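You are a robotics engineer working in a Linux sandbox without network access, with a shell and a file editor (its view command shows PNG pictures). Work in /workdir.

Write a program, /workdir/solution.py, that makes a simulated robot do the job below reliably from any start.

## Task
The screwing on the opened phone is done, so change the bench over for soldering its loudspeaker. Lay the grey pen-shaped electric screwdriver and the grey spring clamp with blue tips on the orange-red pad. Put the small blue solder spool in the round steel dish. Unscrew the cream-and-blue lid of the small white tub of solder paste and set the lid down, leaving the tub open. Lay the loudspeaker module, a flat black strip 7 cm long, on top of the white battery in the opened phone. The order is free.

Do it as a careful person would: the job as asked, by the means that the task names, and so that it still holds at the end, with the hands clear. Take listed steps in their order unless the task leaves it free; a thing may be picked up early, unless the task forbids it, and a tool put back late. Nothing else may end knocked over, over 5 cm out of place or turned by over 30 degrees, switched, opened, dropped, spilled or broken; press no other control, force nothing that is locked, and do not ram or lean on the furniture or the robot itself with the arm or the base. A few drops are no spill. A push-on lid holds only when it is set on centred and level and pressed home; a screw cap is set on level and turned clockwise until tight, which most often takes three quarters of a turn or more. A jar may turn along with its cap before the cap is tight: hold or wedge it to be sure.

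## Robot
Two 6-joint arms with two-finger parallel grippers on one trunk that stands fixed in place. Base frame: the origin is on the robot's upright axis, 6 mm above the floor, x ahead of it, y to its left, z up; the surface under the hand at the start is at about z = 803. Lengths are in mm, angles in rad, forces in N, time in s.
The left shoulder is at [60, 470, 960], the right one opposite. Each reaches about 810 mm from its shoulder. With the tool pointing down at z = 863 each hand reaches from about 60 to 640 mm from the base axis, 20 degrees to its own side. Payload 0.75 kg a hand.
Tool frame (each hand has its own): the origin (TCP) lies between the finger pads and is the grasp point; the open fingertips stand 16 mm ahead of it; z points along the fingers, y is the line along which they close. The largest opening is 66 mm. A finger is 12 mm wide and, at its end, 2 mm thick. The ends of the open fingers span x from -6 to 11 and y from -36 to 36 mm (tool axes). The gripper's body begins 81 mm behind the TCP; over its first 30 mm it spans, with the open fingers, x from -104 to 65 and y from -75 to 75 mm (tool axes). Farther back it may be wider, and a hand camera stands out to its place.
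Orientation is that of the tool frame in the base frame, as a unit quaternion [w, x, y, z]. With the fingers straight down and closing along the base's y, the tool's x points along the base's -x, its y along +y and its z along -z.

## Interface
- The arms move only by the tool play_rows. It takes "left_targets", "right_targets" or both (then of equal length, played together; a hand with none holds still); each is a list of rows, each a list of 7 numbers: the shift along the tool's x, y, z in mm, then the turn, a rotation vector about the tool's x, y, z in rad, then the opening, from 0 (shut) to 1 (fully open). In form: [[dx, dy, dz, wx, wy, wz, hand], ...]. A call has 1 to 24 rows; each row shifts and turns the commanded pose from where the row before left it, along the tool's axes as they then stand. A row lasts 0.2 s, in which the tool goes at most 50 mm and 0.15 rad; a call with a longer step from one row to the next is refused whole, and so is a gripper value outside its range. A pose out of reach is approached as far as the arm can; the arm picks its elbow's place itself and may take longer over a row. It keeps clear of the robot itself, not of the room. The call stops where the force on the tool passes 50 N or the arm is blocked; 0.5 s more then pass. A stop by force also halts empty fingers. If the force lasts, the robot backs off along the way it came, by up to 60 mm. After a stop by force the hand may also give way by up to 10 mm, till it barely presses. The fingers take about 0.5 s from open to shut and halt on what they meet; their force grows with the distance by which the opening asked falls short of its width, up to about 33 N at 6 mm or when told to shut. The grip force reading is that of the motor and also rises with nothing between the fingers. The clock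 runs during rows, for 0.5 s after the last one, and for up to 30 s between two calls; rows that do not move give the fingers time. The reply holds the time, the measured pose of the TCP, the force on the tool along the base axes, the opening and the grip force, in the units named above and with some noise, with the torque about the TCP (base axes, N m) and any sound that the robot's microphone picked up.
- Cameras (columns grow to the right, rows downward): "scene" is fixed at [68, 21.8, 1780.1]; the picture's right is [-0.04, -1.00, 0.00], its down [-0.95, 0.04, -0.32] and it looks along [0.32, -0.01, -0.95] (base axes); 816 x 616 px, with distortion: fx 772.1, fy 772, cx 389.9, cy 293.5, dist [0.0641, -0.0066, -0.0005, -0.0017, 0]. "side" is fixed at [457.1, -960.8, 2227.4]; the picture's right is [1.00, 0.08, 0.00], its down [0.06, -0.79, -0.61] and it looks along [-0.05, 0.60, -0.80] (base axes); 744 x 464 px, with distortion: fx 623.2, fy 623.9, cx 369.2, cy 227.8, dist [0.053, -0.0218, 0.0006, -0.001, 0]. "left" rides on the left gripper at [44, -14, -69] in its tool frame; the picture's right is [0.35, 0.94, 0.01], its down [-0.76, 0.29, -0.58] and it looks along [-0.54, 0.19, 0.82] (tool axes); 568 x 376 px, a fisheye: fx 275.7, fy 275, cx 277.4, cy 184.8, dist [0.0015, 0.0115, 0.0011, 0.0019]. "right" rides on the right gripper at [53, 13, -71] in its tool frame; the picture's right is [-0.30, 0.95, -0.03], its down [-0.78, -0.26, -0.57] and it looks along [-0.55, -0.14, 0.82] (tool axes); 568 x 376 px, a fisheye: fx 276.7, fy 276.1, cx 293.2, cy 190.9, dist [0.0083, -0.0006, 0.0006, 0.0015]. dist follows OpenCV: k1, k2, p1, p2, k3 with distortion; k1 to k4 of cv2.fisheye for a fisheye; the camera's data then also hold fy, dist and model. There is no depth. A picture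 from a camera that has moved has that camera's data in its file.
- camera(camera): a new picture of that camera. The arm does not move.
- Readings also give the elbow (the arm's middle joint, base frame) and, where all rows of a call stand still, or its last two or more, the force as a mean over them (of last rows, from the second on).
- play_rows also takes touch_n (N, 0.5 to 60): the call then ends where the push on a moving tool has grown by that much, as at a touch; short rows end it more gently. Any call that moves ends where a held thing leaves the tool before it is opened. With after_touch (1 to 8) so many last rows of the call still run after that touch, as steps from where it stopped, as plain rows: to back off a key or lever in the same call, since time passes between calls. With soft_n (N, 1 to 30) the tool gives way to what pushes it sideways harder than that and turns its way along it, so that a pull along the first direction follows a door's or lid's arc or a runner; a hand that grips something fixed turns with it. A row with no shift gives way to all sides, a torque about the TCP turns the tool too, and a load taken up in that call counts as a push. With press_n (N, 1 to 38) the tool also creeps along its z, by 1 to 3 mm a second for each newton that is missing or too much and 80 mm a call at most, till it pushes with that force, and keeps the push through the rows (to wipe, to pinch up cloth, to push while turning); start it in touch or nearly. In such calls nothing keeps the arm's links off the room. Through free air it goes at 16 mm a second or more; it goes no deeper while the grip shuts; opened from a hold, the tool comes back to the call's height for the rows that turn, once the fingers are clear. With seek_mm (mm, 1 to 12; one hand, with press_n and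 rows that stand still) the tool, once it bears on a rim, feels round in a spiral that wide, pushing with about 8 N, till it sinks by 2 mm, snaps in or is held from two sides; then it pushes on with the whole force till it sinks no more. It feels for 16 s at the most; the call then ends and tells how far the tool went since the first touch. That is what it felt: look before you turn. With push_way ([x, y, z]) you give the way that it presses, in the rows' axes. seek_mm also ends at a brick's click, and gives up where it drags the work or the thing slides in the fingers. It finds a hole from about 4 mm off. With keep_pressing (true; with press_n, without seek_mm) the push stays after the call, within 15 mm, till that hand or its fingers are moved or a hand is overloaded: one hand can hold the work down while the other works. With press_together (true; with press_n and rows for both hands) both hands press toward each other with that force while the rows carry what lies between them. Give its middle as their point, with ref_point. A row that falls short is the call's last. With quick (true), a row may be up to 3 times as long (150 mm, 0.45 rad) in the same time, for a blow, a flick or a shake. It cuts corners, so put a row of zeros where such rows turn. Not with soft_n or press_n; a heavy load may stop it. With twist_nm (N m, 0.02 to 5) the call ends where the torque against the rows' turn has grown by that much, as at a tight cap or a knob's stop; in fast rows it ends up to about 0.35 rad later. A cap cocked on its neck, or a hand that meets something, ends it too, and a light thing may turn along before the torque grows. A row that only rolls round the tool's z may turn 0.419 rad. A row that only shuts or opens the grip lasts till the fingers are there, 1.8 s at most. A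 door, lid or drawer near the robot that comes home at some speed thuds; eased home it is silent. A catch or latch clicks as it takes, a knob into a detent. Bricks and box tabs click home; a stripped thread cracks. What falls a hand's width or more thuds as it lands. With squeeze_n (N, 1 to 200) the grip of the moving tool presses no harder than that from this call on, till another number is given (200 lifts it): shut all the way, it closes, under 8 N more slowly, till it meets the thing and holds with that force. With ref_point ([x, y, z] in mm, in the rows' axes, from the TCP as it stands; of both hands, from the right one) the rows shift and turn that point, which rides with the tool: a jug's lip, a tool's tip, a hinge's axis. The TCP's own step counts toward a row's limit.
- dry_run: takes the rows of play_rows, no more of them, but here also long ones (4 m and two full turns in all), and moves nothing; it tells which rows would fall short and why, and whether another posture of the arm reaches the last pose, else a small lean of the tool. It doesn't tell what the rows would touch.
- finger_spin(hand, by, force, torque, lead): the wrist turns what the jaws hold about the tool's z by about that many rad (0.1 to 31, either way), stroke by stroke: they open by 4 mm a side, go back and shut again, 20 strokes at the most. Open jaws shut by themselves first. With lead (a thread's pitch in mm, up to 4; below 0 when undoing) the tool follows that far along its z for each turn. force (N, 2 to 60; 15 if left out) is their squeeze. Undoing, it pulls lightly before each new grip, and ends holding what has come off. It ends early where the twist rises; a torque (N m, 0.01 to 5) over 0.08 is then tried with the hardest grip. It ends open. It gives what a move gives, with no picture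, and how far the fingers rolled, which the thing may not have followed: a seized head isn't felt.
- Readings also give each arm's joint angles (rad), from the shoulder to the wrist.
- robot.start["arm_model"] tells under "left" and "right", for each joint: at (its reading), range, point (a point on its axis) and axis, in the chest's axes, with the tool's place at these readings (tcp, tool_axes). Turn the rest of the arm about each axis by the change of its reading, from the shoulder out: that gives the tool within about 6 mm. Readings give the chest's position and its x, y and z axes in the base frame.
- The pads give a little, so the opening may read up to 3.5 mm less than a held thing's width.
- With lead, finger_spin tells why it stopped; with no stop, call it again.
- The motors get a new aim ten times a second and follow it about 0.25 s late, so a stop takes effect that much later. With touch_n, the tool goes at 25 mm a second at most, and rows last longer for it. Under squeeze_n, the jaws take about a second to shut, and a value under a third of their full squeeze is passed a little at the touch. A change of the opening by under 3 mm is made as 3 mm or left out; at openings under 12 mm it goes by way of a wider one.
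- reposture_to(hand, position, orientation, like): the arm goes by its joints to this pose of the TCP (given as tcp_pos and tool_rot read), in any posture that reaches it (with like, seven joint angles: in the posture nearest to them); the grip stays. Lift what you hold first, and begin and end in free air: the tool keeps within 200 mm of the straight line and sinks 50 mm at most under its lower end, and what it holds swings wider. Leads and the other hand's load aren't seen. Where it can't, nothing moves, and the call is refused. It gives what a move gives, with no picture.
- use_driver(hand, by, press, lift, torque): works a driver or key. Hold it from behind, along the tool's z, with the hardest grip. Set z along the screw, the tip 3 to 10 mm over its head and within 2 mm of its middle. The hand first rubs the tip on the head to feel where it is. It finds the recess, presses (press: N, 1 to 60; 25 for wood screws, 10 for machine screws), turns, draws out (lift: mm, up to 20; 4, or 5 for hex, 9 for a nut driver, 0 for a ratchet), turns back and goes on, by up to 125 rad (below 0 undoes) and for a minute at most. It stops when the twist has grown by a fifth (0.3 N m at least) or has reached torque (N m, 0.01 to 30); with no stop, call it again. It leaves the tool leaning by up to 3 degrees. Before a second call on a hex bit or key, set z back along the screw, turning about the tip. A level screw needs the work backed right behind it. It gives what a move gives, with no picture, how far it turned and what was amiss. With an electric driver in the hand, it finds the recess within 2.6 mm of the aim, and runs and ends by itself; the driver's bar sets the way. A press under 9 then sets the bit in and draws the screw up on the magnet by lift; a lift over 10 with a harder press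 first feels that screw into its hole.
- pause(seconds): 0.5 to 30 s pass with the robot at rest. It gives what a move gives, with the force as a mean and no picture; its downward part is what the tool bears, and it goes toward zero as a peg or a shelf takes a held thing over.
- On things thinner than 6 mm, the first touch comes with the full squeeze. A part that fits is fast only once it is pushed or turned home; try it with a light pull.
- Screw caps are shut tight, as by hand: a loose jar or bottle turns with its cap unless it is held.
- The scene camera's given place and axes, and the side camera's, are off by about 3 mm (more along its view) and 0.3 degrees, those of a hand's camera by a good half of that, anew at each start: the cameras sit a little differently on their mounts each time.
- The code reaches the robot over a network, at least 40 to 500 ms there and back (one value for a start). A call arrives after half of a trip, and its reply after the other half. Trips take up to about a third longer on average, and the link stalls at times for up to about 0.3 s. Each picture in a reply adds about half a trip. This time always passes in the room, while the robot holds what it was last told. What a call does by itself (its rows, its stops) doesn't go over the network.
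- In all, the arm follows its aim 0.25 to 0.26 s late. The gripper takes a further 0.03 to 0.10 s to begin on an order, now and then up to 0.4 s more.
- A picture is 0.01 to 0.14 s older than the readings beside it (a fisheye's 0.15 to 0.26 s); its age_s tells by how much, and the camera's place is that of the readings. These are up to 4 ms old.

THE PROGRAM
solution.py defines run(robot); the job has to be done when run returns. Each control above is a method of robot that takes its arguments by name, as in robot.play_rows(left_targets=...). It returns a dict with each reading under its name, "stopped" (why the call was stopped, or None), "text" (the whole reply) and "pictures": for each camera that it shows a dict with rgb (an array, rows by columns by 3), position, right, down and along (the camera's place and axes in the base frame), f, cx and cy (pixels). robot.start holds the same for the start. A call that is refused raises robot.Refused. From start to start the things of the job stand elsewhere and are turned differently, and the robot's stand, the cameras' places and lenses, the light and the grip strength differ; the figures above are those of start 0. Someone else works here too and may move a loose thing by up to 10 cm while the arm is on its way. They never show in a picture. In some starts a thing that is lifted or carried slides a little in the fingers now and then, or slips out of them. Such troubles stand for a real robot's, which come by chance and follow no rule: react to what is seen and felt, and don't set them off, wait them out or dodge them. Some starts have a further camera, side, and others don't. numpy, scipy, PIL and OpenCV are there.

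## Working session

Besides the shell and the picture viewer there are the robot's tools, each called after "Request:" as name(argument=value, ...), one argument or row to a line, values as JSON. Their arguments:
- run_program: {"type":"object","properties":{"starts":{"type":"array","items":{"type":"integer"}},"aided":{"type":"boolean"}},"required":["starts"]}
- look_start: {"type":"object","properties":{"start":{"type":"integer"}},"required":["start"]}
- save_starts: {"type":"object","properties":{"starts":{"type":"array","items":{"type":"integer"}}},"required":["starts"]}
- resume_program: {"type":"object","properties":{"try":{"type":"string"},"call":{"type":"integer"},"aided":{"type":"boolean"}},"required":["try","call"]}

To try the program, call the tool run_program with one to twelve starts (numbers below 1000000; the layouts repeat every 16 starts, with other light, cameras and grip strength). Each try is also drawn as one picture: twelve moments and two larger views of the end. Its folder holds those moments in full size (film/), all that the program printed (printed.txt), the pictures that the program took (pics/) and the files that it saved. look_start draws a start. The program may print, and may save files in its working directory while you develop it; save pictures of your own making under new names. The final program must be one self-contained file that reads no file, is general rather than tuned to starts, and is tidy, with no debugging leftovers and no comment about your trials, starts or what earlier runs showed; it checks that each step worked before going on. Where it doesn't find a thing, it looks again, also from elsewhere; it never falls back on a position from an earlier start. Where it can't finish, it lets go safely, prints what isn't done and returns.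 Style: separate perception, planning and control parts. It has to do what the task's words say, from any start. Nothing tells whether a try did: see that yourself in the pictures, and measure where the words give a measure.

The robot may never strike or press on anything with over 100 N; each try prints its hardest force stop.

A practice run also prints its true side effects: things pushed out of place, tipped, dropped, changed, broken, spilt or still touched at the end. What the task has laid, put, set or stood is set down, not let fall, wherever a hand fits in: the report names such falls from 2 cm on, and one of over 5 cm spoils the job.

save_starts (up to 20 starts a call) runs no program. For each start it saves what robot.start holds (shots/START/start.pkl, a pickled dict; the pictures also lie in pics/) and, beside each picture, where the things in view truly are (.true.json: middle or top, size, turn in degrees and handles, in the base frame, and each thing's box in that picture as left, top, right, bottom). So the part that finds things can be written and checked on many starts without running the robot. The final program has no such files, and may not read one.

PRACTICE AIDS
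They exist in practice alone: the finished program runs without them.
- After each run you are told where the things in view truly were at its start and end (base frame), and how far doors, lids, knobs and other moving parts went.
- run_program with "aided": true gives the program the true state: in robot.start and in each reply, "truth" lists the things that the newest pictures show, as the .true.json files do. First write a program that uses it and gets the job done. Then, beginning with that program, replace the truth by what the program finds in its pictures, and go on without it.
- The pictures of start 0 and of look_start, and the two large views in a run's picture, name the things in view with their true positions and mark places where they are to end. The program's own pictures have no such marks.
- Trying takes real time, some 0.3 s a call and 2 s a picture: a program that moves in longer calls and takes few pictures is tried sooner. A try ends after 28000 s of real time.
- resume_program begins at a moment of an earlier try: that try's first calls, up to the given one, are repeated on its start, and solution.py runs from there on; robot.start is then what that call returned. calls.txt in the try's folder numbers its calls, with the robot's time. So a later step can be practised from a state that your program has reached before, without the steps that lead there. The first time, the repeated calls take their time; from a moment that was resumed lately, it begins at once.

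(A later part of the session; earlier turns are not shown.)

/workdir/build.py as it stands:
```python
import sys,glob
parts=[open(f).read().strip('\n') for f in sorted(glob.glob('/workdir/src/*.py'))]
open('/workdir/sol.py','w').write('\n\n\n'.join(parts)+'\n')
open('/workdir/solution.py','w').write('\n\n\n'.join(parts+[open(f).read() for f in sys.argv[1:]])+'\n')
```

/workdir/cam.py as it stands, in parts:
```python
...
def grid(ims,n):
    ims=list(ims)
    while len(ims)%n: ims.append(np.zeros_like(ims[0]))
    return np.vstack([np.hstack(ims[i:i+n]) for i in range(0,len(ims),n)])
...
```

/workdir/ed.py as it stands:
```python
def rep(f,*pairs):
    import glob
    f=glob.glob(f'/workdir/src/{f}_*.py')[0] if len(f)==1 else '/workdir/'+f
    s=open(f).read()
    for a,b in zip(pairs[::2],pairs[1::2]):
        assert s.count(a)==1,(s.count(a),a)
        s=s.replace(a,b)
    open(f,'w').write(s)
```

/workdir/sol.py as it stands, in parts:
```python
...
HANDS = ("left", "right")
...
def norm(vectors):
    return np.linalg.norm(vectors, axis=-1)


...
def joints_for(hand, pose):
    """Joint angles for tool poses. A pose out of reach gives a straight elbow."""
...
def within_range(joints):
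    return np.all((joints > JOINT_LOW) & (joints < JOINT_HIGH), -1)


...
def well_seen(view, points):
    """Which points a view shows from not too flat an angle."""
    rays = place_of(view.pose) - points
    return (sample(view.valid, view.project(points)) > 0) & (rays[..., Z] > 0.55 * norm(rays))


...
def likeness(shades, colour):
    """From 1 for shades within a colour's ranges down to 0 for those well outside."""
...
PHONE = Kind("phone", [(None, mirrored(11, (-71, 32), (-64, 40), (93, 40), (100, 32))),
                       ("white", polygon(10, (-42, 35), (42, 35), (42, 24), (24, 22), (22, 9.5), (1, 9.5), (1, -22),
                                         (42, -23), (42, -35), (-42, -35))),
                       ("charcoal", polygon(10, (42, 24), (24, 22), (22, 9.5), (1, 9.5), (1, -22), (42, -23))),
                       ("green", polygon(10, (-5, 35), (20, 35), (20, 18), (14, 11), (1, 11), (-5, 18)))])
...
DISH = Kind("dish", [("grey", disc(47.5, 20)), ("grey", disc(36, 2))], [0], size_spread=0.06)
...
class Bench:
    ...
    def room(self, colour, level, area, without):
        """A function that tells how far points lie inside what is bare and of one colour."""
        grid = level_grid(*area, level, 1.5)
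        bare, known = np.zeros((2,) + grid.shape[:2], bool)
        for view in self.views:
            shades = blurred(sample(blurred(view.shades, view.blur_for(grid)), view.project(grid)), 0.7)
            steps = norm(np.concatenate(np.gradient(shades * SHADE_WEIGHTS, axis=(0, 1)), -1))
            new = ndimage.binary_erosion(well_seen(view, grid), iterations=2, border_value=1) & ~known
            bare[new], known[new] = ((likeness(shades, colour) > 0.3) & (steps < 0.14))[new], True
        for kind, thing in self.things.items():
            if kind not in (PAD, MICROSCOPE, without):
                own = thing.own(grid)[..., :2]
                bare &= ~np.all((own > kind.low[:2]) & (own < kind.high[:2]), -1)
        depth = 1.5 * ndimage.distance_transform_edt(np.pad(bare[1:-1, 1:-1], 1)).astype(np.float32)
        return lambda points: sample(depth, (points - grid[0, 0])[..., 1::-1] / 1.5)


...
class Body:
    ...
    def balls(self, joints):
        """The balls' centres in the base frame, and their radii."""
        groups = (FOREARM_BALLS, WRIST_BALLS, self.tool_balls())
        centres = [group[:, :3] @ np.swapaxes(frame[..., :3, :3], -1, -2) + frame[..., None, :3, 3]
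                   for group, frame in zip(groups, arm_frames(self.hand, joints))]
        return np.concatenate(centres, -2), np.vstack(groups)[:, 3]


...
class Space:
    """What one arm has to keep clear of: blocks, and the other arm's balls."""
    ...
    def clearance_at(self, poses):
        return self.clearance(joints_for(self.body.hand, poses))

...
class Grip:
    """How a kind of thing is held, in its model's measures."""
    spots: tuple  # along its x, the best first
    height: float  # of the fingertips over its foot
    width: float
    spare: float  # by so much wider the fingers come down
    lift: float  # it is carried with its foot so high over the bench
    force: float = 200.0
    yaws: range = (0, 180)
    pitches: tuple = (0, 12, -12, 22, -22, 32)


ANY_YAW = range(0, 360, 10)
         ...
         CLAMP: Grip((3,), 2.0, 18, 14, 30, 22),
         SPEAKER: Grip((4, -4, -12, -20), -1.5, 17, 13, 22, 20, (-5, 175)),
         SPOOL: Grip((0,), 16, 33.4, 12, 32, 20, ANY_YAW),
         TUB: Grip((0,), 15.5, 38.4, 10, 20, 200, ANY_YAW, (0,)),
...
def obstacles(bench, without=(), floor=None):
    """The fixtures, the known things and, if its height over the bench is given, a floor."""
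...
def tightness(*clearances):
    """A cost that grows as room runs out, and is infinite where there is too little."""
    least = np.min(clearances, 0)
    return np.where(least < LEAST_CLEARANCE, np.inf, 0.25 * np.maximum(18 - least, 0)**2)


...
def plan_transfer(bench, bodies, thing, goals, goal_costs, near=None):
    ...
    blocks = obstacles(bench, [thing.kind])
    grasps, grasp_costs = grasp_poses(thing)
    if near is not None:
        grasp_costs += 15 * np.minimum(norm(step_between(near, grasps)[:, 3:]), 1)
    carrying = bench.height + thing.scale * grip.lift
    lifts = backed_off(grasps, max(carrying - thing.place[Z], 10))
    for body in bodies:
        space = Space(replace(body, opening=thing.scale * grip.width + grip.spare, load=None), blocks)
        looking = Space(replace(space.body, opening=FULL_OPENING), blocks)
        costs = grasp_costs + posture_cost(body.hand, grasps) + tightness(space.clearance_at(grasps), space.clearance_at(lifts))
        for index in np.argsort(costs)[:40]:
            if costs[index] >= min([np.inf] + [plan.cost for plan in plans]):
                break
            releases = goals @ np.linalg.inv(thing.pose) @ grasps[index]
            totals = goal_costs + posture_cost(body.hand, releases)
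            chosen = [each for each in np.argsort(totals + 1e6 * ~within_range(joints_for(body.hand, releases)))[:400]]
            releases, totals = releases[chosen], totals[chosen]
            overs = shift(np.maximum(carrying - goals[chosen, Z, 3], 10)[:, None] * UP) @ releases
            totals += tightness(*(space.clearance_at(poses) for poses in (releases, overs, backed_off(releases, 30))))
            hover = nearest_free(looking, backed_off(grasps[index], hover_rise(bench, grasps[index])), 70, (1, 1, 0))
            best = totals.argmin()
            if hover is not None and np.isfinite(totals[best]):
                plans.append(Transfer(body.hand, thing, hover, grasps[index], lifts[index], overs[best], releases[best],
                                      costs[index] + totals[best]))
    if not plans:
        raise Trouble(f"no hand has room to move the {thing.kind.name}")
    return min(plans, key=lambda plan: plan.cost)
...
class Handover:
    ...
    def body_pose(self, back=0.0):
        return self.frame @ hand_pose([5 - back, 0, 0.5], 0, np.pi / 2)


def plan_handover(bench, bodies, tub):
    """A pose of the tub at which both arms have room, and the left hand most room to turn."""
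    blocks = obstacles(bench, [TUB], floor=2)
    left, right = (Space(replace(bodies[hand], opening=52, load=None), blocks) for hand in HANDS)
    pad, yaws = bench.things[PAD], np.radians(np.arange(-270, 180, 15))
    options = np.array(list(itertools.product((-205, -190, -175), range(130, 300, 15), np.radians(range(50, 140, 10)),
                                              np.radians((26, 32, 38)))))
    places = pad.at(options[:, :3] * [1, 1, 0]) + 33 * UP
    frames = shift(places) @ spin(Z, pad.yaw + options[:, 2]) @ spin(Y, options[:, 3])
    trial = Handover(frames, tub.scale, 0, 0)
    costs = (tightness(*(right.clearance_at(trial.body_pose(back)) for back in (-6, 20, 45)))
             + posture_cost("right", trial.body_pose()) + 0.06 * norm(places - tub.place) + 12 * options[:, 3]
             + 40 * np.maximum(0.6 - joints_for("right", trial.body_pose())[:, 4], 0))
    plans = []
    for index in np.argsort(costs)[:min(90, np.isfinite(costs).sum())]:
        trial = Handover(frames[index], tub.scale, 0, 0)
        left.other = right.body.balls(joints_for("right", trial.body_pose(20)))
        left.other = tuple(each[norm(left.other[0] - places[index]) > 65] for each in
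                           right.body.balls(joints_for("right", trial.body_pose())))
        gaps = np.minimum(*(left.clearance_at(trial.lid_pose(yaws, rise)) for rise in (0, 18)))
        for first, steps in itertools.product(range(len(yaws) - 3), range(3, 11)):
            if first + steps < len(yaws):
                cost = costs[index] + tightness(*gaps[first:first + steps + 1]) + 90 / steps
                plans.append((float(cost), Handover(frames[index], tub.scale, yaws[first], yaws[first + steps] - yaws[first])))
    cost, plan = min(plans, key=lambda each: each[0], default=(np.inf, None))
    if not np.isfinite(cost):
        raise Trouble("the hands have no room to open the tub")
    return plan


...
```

View /workdir/v/h.jpg

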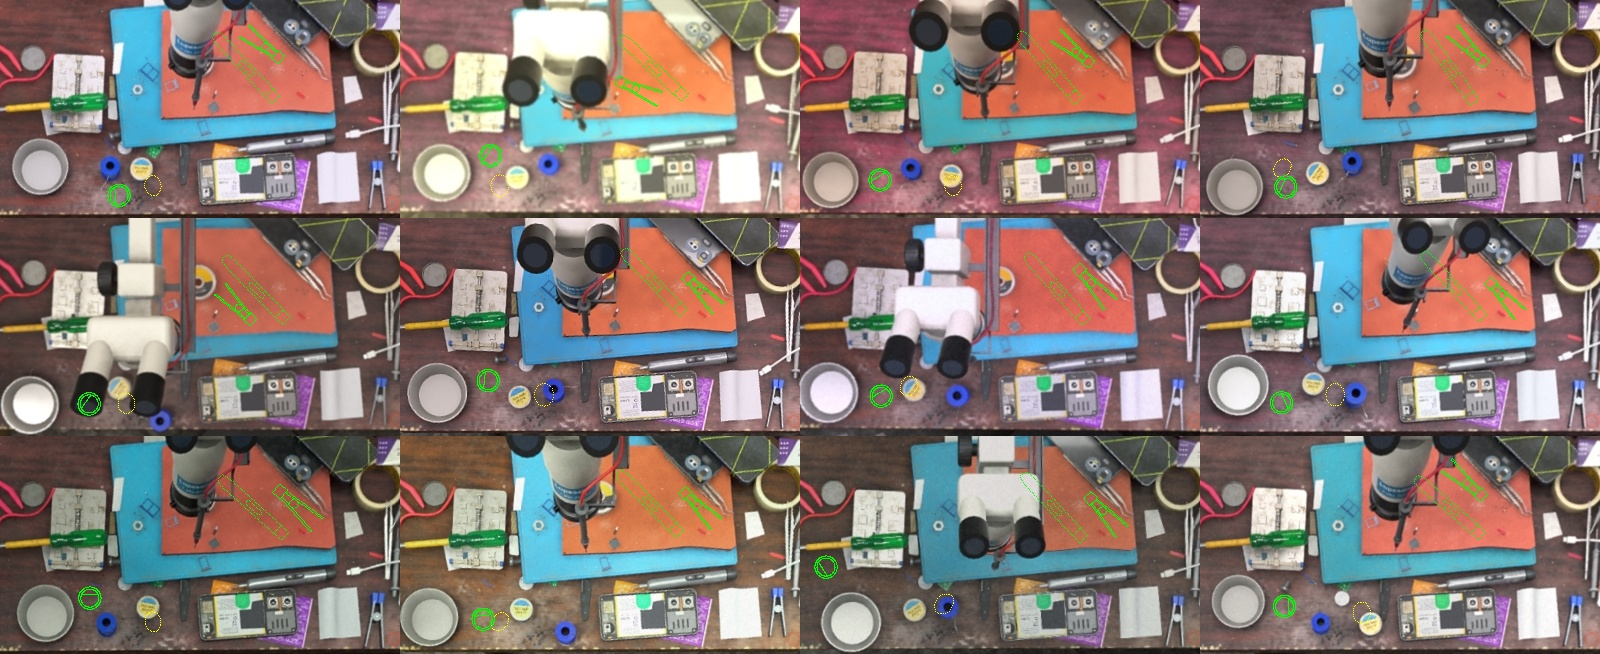

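```bash
cd /workdir && python3 - <<'E'
from ed import rep
rep('dd','''        bare, known = np.zeros((2,) + grid.shape[:2], bool)
''','''        bare, known = np.ones(grid.shape[:2], bool), np.zeros((2,) + grid.shape[:2], bool)
''','''            new = ndimage.binary_erosion(well_seen(view, grid), iterations=2, border_value=1) & ~known
            bare[new], known[new] = ((likeness(shades, colour) > 0.3) & (steps < 0.14))[new], True
''','''            judged = known[int(view.camera in HANDS)]  # by the newest fixed view and the newest hand's view
            new = ndimage.binary_erosion(well_seen(view, grid), iterations=2, border_value=1) & ~judged
            bare &= ~new | (likeness(shades, colour) > 0.3) & (steps < 0.14)
            judged |= new
        bare &= known.any(0)
''')
rep('f','''        looking = Space(''','''        setting = Space(space.body, obstacles(bench, [thing.kind, grip.support]))
        looking = Space(''','totals += tightness(*(space.clearance_at(poses)','totals += tightness(*(setting.clearance_at(poses)',
'''    pitches: tuple = (0, 12, -12, 22, -22, 32)
''','''    pitches: tuple = (0, 12, -12, 22, -22, 32)
    support: Kind = None  # what it is to be set down in or on
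''','20, (-5, 175)),','20, (-5, 175), support=PHONE),','20, ANY_YAW),','20, ANY_YAW, support=DISH),',
'''        left.other = right.body.balls(joints_for("right", trial.body_pose(20)))
        left.other = tuple(each[norm(left.other[0] - places[index]) > 65] for each in
                           right.body.balls(joints_for("right", trial.body_pose())))
''','''        centres, radii = right.body.balls(joints_for("right", trial.body_pose()))
        apart = norm(centres - places[index]) > 65
        left.other = centres[apart], radii[apart]
''','chosen = [each for each in np.argsort(totals + 1e6 * ~within_range(joints_for(body.hand, releases)))[:400]]','chosen = np.argsort(totals + 1e6 * ~within_range(joints_for(body.hand, releases)))[:400]')
E
export OMP_NUM_THREADS=1 OPENBLAS_NUM_THREADS=1; python3 build.py; python3 t17.py 2>&1 | tail -20 | sed 's/ scr.*HO/ HO/'
```

```text
3: [no hand has room to move the spool] HO [-205.  160.] psi99 t32 [-150.  150.] tub l c16 x-0 p0 y-90 g23| [no hand has room to move the loudspeaker]
4: [no hand has room to move the spool] HO [-175.  280.] psi44 t38 [-150.  150.] tub l c7 x0 p0 y-52 g21| [no hand has room to move the loudspeaker]
8: [no hand has room to move the spool] HO [-175.  235.] psi58 t38 [-150.  150.] tub l c7 x0 p0 y-37 g24| [no hand has room to move the loudspeaker]
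9: [no hand has room to move the spool] HO [-190.  190.] psi97 t32 [-150.  150.] tub l c23 x0 p0 y-20 g18| [no hand has room to move the loudspeaker]
14: [no hand has room to move the spool] HO [-175.  175.] psi47 t38 [-90. 150.] tub l c24 x0 p0 y-98 g24| [no hand has room to move the loudspeaker]
15: [no hand has room to move the spool] HO [-190.  145.] psi91 t38 [-135.  150.] tub l c27 x0 p0 y31 g17| [no hand has room to move the loudspeaker]
1: [no hand has room to move the spool] HO [-205.  160.] psi97 t38 [-150.  150.] tub l c19 x-0 p0 y-105 g21| [no hand has room to move the loudspeaker]
2: [no hand has room to move the spool] HO [-205.  250.] psi93 t32 [-150.  150.] tub l c16 x-0 p0 y-91 g27| [no hand has room to move the loudspeaker]
5: [no hand has room to move the spool] HO [-205.  205.] psi95 t32 [-150.  150.] tub l c6 x-0 p0 y-41 g20| [no hand has room to move the loudspeaker]
7: [no hand has room to move the spool] HO [-190.  175.] psi96 t32 [-150.  150.] tub l c15 x0 p0 y-87 g21| [no hand has room to move the loudspeaker]
10: [no hand has room to move the spool] HO [-205.  160.] psi102 t38 [-150.  150.] tub l c38 x0 p0 y-99 g23| [no hand has room to move the loudspeaker]
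12: [no hand has room to move the spool] HO [-205.  250.] psi45 t38 [-150.  150.] tub l c8 x-0 p0 y-48 g19| [no hand has room to move the loudspeaker]Traceback (most recent call last):
  File "<stdin>", line 2, in <module>
  File "/workdir/ed.py", line 4, in rep
    s=open(f).read()
      ~~~~^^^
FileNotFoundError: [Errno 2] No such file or directory: '/workdir/dd'
```

```bash
cd /workdir && cat build.py ed.py && wc -l src/* && cat src/a_geometry.py src/b_views.py
```

```text
import sys,glob
parts=[open(f).read().strip('\n') for f in sorted(glob.glob('/workdir/src/*.py'))]
open('/workdir/sol.py','w').write('\n\n\n'.join(parts)+'\n')
open('/workdir/solution.py','w').write('\n\n\n'.join(parts+[open(f).read() for f in sys.argv[1:]])+'\n')
def rep(f,*pairs):
    import glob
    f=glob.glob(f'/workdir/src/{f}_*.py')[0] if len(f)==1 else '/workdir/'+f
    s=open(f).read()
    for a,b in zip(pairs[::2],pairs[1::2]):
        assert s.count(a)==1,(s.count(a),a)
        s=s.replace(a,b)
    open(f,'w').write(s)
  140 src/a_geometry.py
  108 src/b_views.py
  294 src/c_calibration.py
  221 src/d_things.py
  132 src/dd_bench.py
  145 src/e_space.py
  254 src/f_plans.py
  103 src/g_control.py
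 1397 total
"""Change a phone-repair bench over from screwing to soldering.

The parts, in order: geometry, perception, planning, control and the job.
Lengths are in mm and angles in rad. Poses are 4 x 4 matrices in the base frame.
"""
import itertools
from dataclasses import dataclass, replace
from functools import cached_property

import cv2
import numpy as np
from scipy import ndimage, sparse
from scipy.optimize import least_squares, minimize
from scipy.sparse.csgraph import dijkstra
from scipy.spatial.transform import Rotation

HANDS = ("left", "right")
SIDE = {"left": 1, "right": -1}


class Trouble(Exception):
    """A step did not work, or cannot be done as things stand."""


# =============================================================================
# Geometry: poses and the arms' kinematics
# =============================================================================

X, Y, Z = 0, 1, 2
UP = np.array([0.0, 0.0, 1.0])
UPPER_ARM = np.array([59.55, 0.0, 300.0])
FOREARM = 300.0
WRIST_TO_TCP = 199.7
FULL_OPENING = 66.0
FINGERTIP = np.array([2.5, 0.0, 16.0])  # midway between the fingers' ends, in tool axes
FINGER_HALF_WIDTH = 6.0
# Inside the joints' ranges, and away from a straight elbow and a straight wrist.
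JOINT_LOW = np.array([-2.9, -1.7, 0.40, -2.85, 0.28, -2.88])
JOINT_HIGH = np.array([2.9, 1.16, 3.0, 2.85, 2.1, 2.88])


def spin(axis, angle):
    """Poses that turn about a coordinate axis."""
    angle = np.asarray(angle, float)
    pose = np.zeros(angle.shape + (4, 4))
    i, j = (axis + 1) % 3, (axis + 2) % 3
    pose[..., axis, axis] = pose[..., 3, 3] = 1
    pose[..., i, i] = pose[..., j, j] = np.cos(angle)
    pose[..., j, i], pose[..., i, j] = np.sin(angle), -np.sin(angle)
    return pose


def shift(offset):
    """Poses that only shift."""
    offset = np.asarray(offset, float)
    pose = np.tile(np.eye(4), offset.shape[:-1] + (1, 1))
    pose[..., :3, 3] = offset
    return pose


def from_step(step):
    """Poses from six numbers: a shift and a rotation vector."""
    step = np.asarray(step, float)
    pose = shift(step[..., :3])
    pose[..., :3, :3] = Rotation.from_rotvec(step[..., 3:]).as_matrix()
    return pose


def step_between(first, second):
    """The shift and rotation vector, in the first pose's axes, that lead to the second."""
    pose = np.linalg.inv(first) @ second
    return np.concatenate([place_of(pose), Rotation.from_matrix(pose[..., :3, :3]).as_rotvec()], -1)


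def place_of(pose):
    return pose[..., :3, 3]


def yaw_of(pose):
    return np.arctan2(pose[..., 1, 0], pose[..., 0, 0])


def apply(pose, points):
    """Points given in one pose's axes, in the frame of that pose."""
    return np.asarray(points, float) @ pose[:3, :3].T + place_of(pose)


def norm(vectors):
    return np.linalg.norm(vectors, axis=-1)


def hand_pose(tips, yaw, pitch=0.0, lean=0.0):
    """The tool pose that has the fingertips at a point.

    The hand's camera looks toward yaw. Pitch tips the fingers that way and lean to the side.
    """
    return shift(tips) @ spin(Z, yaw) @ spin(X, lean) @ spin(Y, np.pi - pitch) @ shift(-FINGERTIP)


def tips_of(pose):
    return place_of(pose @ shift(FINGERTIP))


def shoulder_of(hand):
    return np.array([60.0, 470.0 * SIDE[hand], 960.0])


def arm_frames(hand, joints):
    """The forearm's and the wrist link's frames (at the wrist, x outward) and the tool pose."""
    waist, shoulder, elbow, twist, bend, roll = np.moveaxis(np.asarray(joints, float), -1, 0)
    way = -SIDE[hand]
    forearm = (shift(shoulder_of(hand)) @ spin(Z, way * waist) @ spin(Y, shoulder) @ shift(UPPER_ARM)
               @ spin(Y, elbow - np.pi / 2) @ shift([FOREARM, 0, 0]) @ spin(X, way * twist))
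    wrist = forearm @ spin(Y, bend)
    return forearm, wrist, wrist @ spin(X, way * roll) @ (shift([WRIST_TO_TCP, 0, 0]) @ spin(Y, np.pi / 2))


def tool_pose(hand, joints):
    return arm_frames(hand, joints)[2]


def joints_for(hand, pose):
    """Joint angles for tool poses. A pose out of reach gives a straight elbow."""
    way = -SIDE[hand]
    wrist = place_of(pose) - WRIST_TO_TCP * pose[..., :3, Z] - shoulder_of(hand)
    heading = np.arctan2(wrist[..., Y], wrist[..., X])
    rise = np.arctan2(wrist[..., Z], norm(wrist[..., :2]))
    span, upper = norm(wrist), norm(UPPER_ARM)
    upper_rise = rise + np.arccos(np.clip((upper**2 + span**2 - FOREARM**2) / (2 * upper * span), -1, 1))
    fore_rise = rise - np.arccos(np.clip((FOREARM**2 + span**2 - upper**2) / (2 * FOREARM * span), -1, 1))
    shoulder = np.arctan2(UPPER_ARM[Z], UPPER_ARM[X]) - upper_rise
    rest = spin(Y, fore_rise) @ spin(Z, -heading) @ pose @ spin(Y, -np.pi / 2)
    return np.stack([way * heading, shoulder, np.pi / 2 - fore_rise - shoulder,
                     way * np.arctan2(rest[..., 1, 0], -rest[..., 2, 0]),
                     np.arccos(np.clip(rest[..., 0, 0], -1, 1)),
                     way * np.arctan2(rest[..., 0, 1], rest[..., 0, 2])], -1)


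def within_range(joints):
    return np.all((joints > JOINT_LOW) & (joints < JOINT_HIGH), -1)
# =============================================================================
# Perception: pictures and their geometry
# =============================================================================

# Corners of one finger in tool axes, with y counted outward from its pad.
FINGER_CORNERS = np.array([(7.8, 0.5, 16), (-2.1, 0.5, 16), (7.8, 2.3, 16), (-2.1, 2.3, 16),
                           (20.5, 7.1, -45), (-24.7, 7.1, -45), (20.5, 27.8, -45), (-24.7, 27.8, -45),
                           (20.5, 7.1, -70), (-24.7, 7.1, -70)])
# Stretches of its outline as the hand's camera sees it: two corners, and shares of the way between them.
FINGER_OUTLINE = ((6, 2, 0.45, 0.95), (0, 1, 0.25, 0.75), (1, 5, 0.05, 0.55))
FISHEYE_FIELD = 1.02


def finger_corners(opening):
    return [(FINGER_CORNERS + [0, opening / 2, 0]) * [1, side, 1] for side in (1, -1)]


@dataclass(eq=False)
class View:
    """One picture. The camera's pose has x to the picture's right, y down and z along the view."""
    camera: str
    rgb: np.ndarray
    lens: dict
    given: np.ndarray  # the camera's pose as it was reported
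    pose: np.ndarray  # and as it is best known
    valid: np.ndarray  # 1 where the picture shows the bench and nothing in front of it
    joints: np.ndarray = None  # as read, if the camera rides on a hand
    opening: float = 0.0

    @classmethod
    def of(cls, camera, picture, joints=None, opening=0.0):
        pose = shift(picture["position"])
        left, _, right = np.linalg.svd(np.transpose([picture[axis] for axis in ("right", "down", "along")]))
        pose[:3, :3] = left @ right
        lens = {"fisheye": picture.get("model") == "fisheye",
                "focal": np.array([picture["f"], picture.get("fy", picture["f"])]),
                "centre": np.array([picture["cx"], picture["cy"]]),
                "dist": np.r_[picture.get("dist", []), np.zeros(5)][:5]}
        rgb = np.ascontiguousarray(picture["rgb"], np.uint8)
        off_axis = norm((np.indices(rgb.shape[1::-1]).T - lens["centre"]) / lens["focal"])
        valid = np.ascontiguousarray(off_axis < (FISHEYE_FIELD if lens["fisheye"] else np.inf), np.uint8)
        return cls(camera, rgb, lens, pose, pose, valid, joints, opening)

    def pixels_of(self, local):
        """Pixels of points given in the camera's axes."""
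        k1, k2, k3, k4, k5 = self.lens["dist"]
        if self.lens["fisheye"]:
            across = np.hypot(local[..., X], local[..., Y]) + 1e-9
            angle = np.arctan2(across, local[..., Z])
            square = np.minimum(angle**2, 1.5)
            bent = angle * (1 + square * (k1 + square * (k2 + square * (k3 + square * k4))))
            plane = local[..., :2] * (bent / across)[..., None]
        else:
            x, y = np.moveaxis(local[..., :2] / np.maximum(local[..., Z:], 1), -1, 0)
            square = np.minimum(x * x + y * y, 2)
            gain = 1 + square * (k1 + square * (k2 + square * k5))
            plane = np.stack([x * gain + 2 * k3 * x * y + k4 * (square + 2 * x * x),
                              y * gain + 2 * k4 * x * y + k3 * (square + 2 * y * y)], -1)
        return plane * self.lens["focal"] + self.lens["centre"]

    def project(self, points):
        return self.pixels_of((points - place_of(self.pose)) @ self.pose[:3, :3])

    def pixel_size(self, point):
        return norm(point - place_of(self.pose)) / self.lens["focal"][0]

    def hide(self, corners):
        """Mask what a convex body covers, given by its corners in the camera's axes."""
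        edges = np.linspace(corners[:, None], corners[None], 7).reshape(-1, 3)
        hull = cv2.convexHull(np.clip(self.pixels_of(edges), -3000, 3000).astype(np.int32))
        cv2.fillConvexPoly(self.valid, hull, 0)
        cv2.polylines(self.valid, [hull], True, 0, 12 if self.lens["fisheye"] else 3)

    def hide_balls(self, centres, radii):
        for pixel, radius in zip(self.project(centres), radii / self.pixel_size(centres)):
            cv2.circle(self.valid, np.clip(pixel, -3000, 3000).astype(int), int(radius) + 2, 0, -1)

    def blur_for(self, grid):
        """The blur, in pixels, that keeps a level grid's samples from missing anything."""
        return 0.4 * norm(grid[0, 1] - grid[0, 0]) / self.pixel_size(grid[::8, ::8]).min()

    @cached_property
    def shades(self):
        """Lightness, redness and blueness as logarithms, without the camera's colour cast."""
        red, green, blue = np.moveaxis(np.log(blurred(self.rgb, 0.6) + 8), -1, 0)
        shades = np.stack([(red + green + blue) / 3, red - green, blue - green], -1)
        pale = shades[(shades[..., 0] > 4.9) & (self.rgb.max(-1) < 252) & (norm(shades[..., 1:]) < 0.25)]
        if len(pale) > 200:
            shades[..., 1:] -= np.median(pale[pale[:, 0] >= np.median(pale[:, 0]), 1:], 0)
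        return shades


def blurred(image, width):
    return cv2.GaussianBlur(image.astype(np.float32), (0, 0), width)


def sample(image, pixels):
    """An image's values at an array of pixels; zero outside it."""
    if not pixels.size:
        return np.zeros(pixels.shape[:-1] + image.shape[2:], image.dtype)
    grid = pixels.astype(np.float32).reshape(-1, pixels.shape[-2], 2)
    return cv2.remap(image, grid, None, cv2.INTER_LINEAR).reshape(pixels.shape[:-1] + image.shape[2:])


def level_grid(low, high, height, cell):
    """Points of a level rectangle, indexed by x and then y."""
    xs, ys = np.meshgrid(np.arange(low[X], high[X], cell), np.arange(low[Y], high[Y], cell), indexing="ij")
    return np.stack([xs, ys, np.full_like(xs, height)], -1)
```

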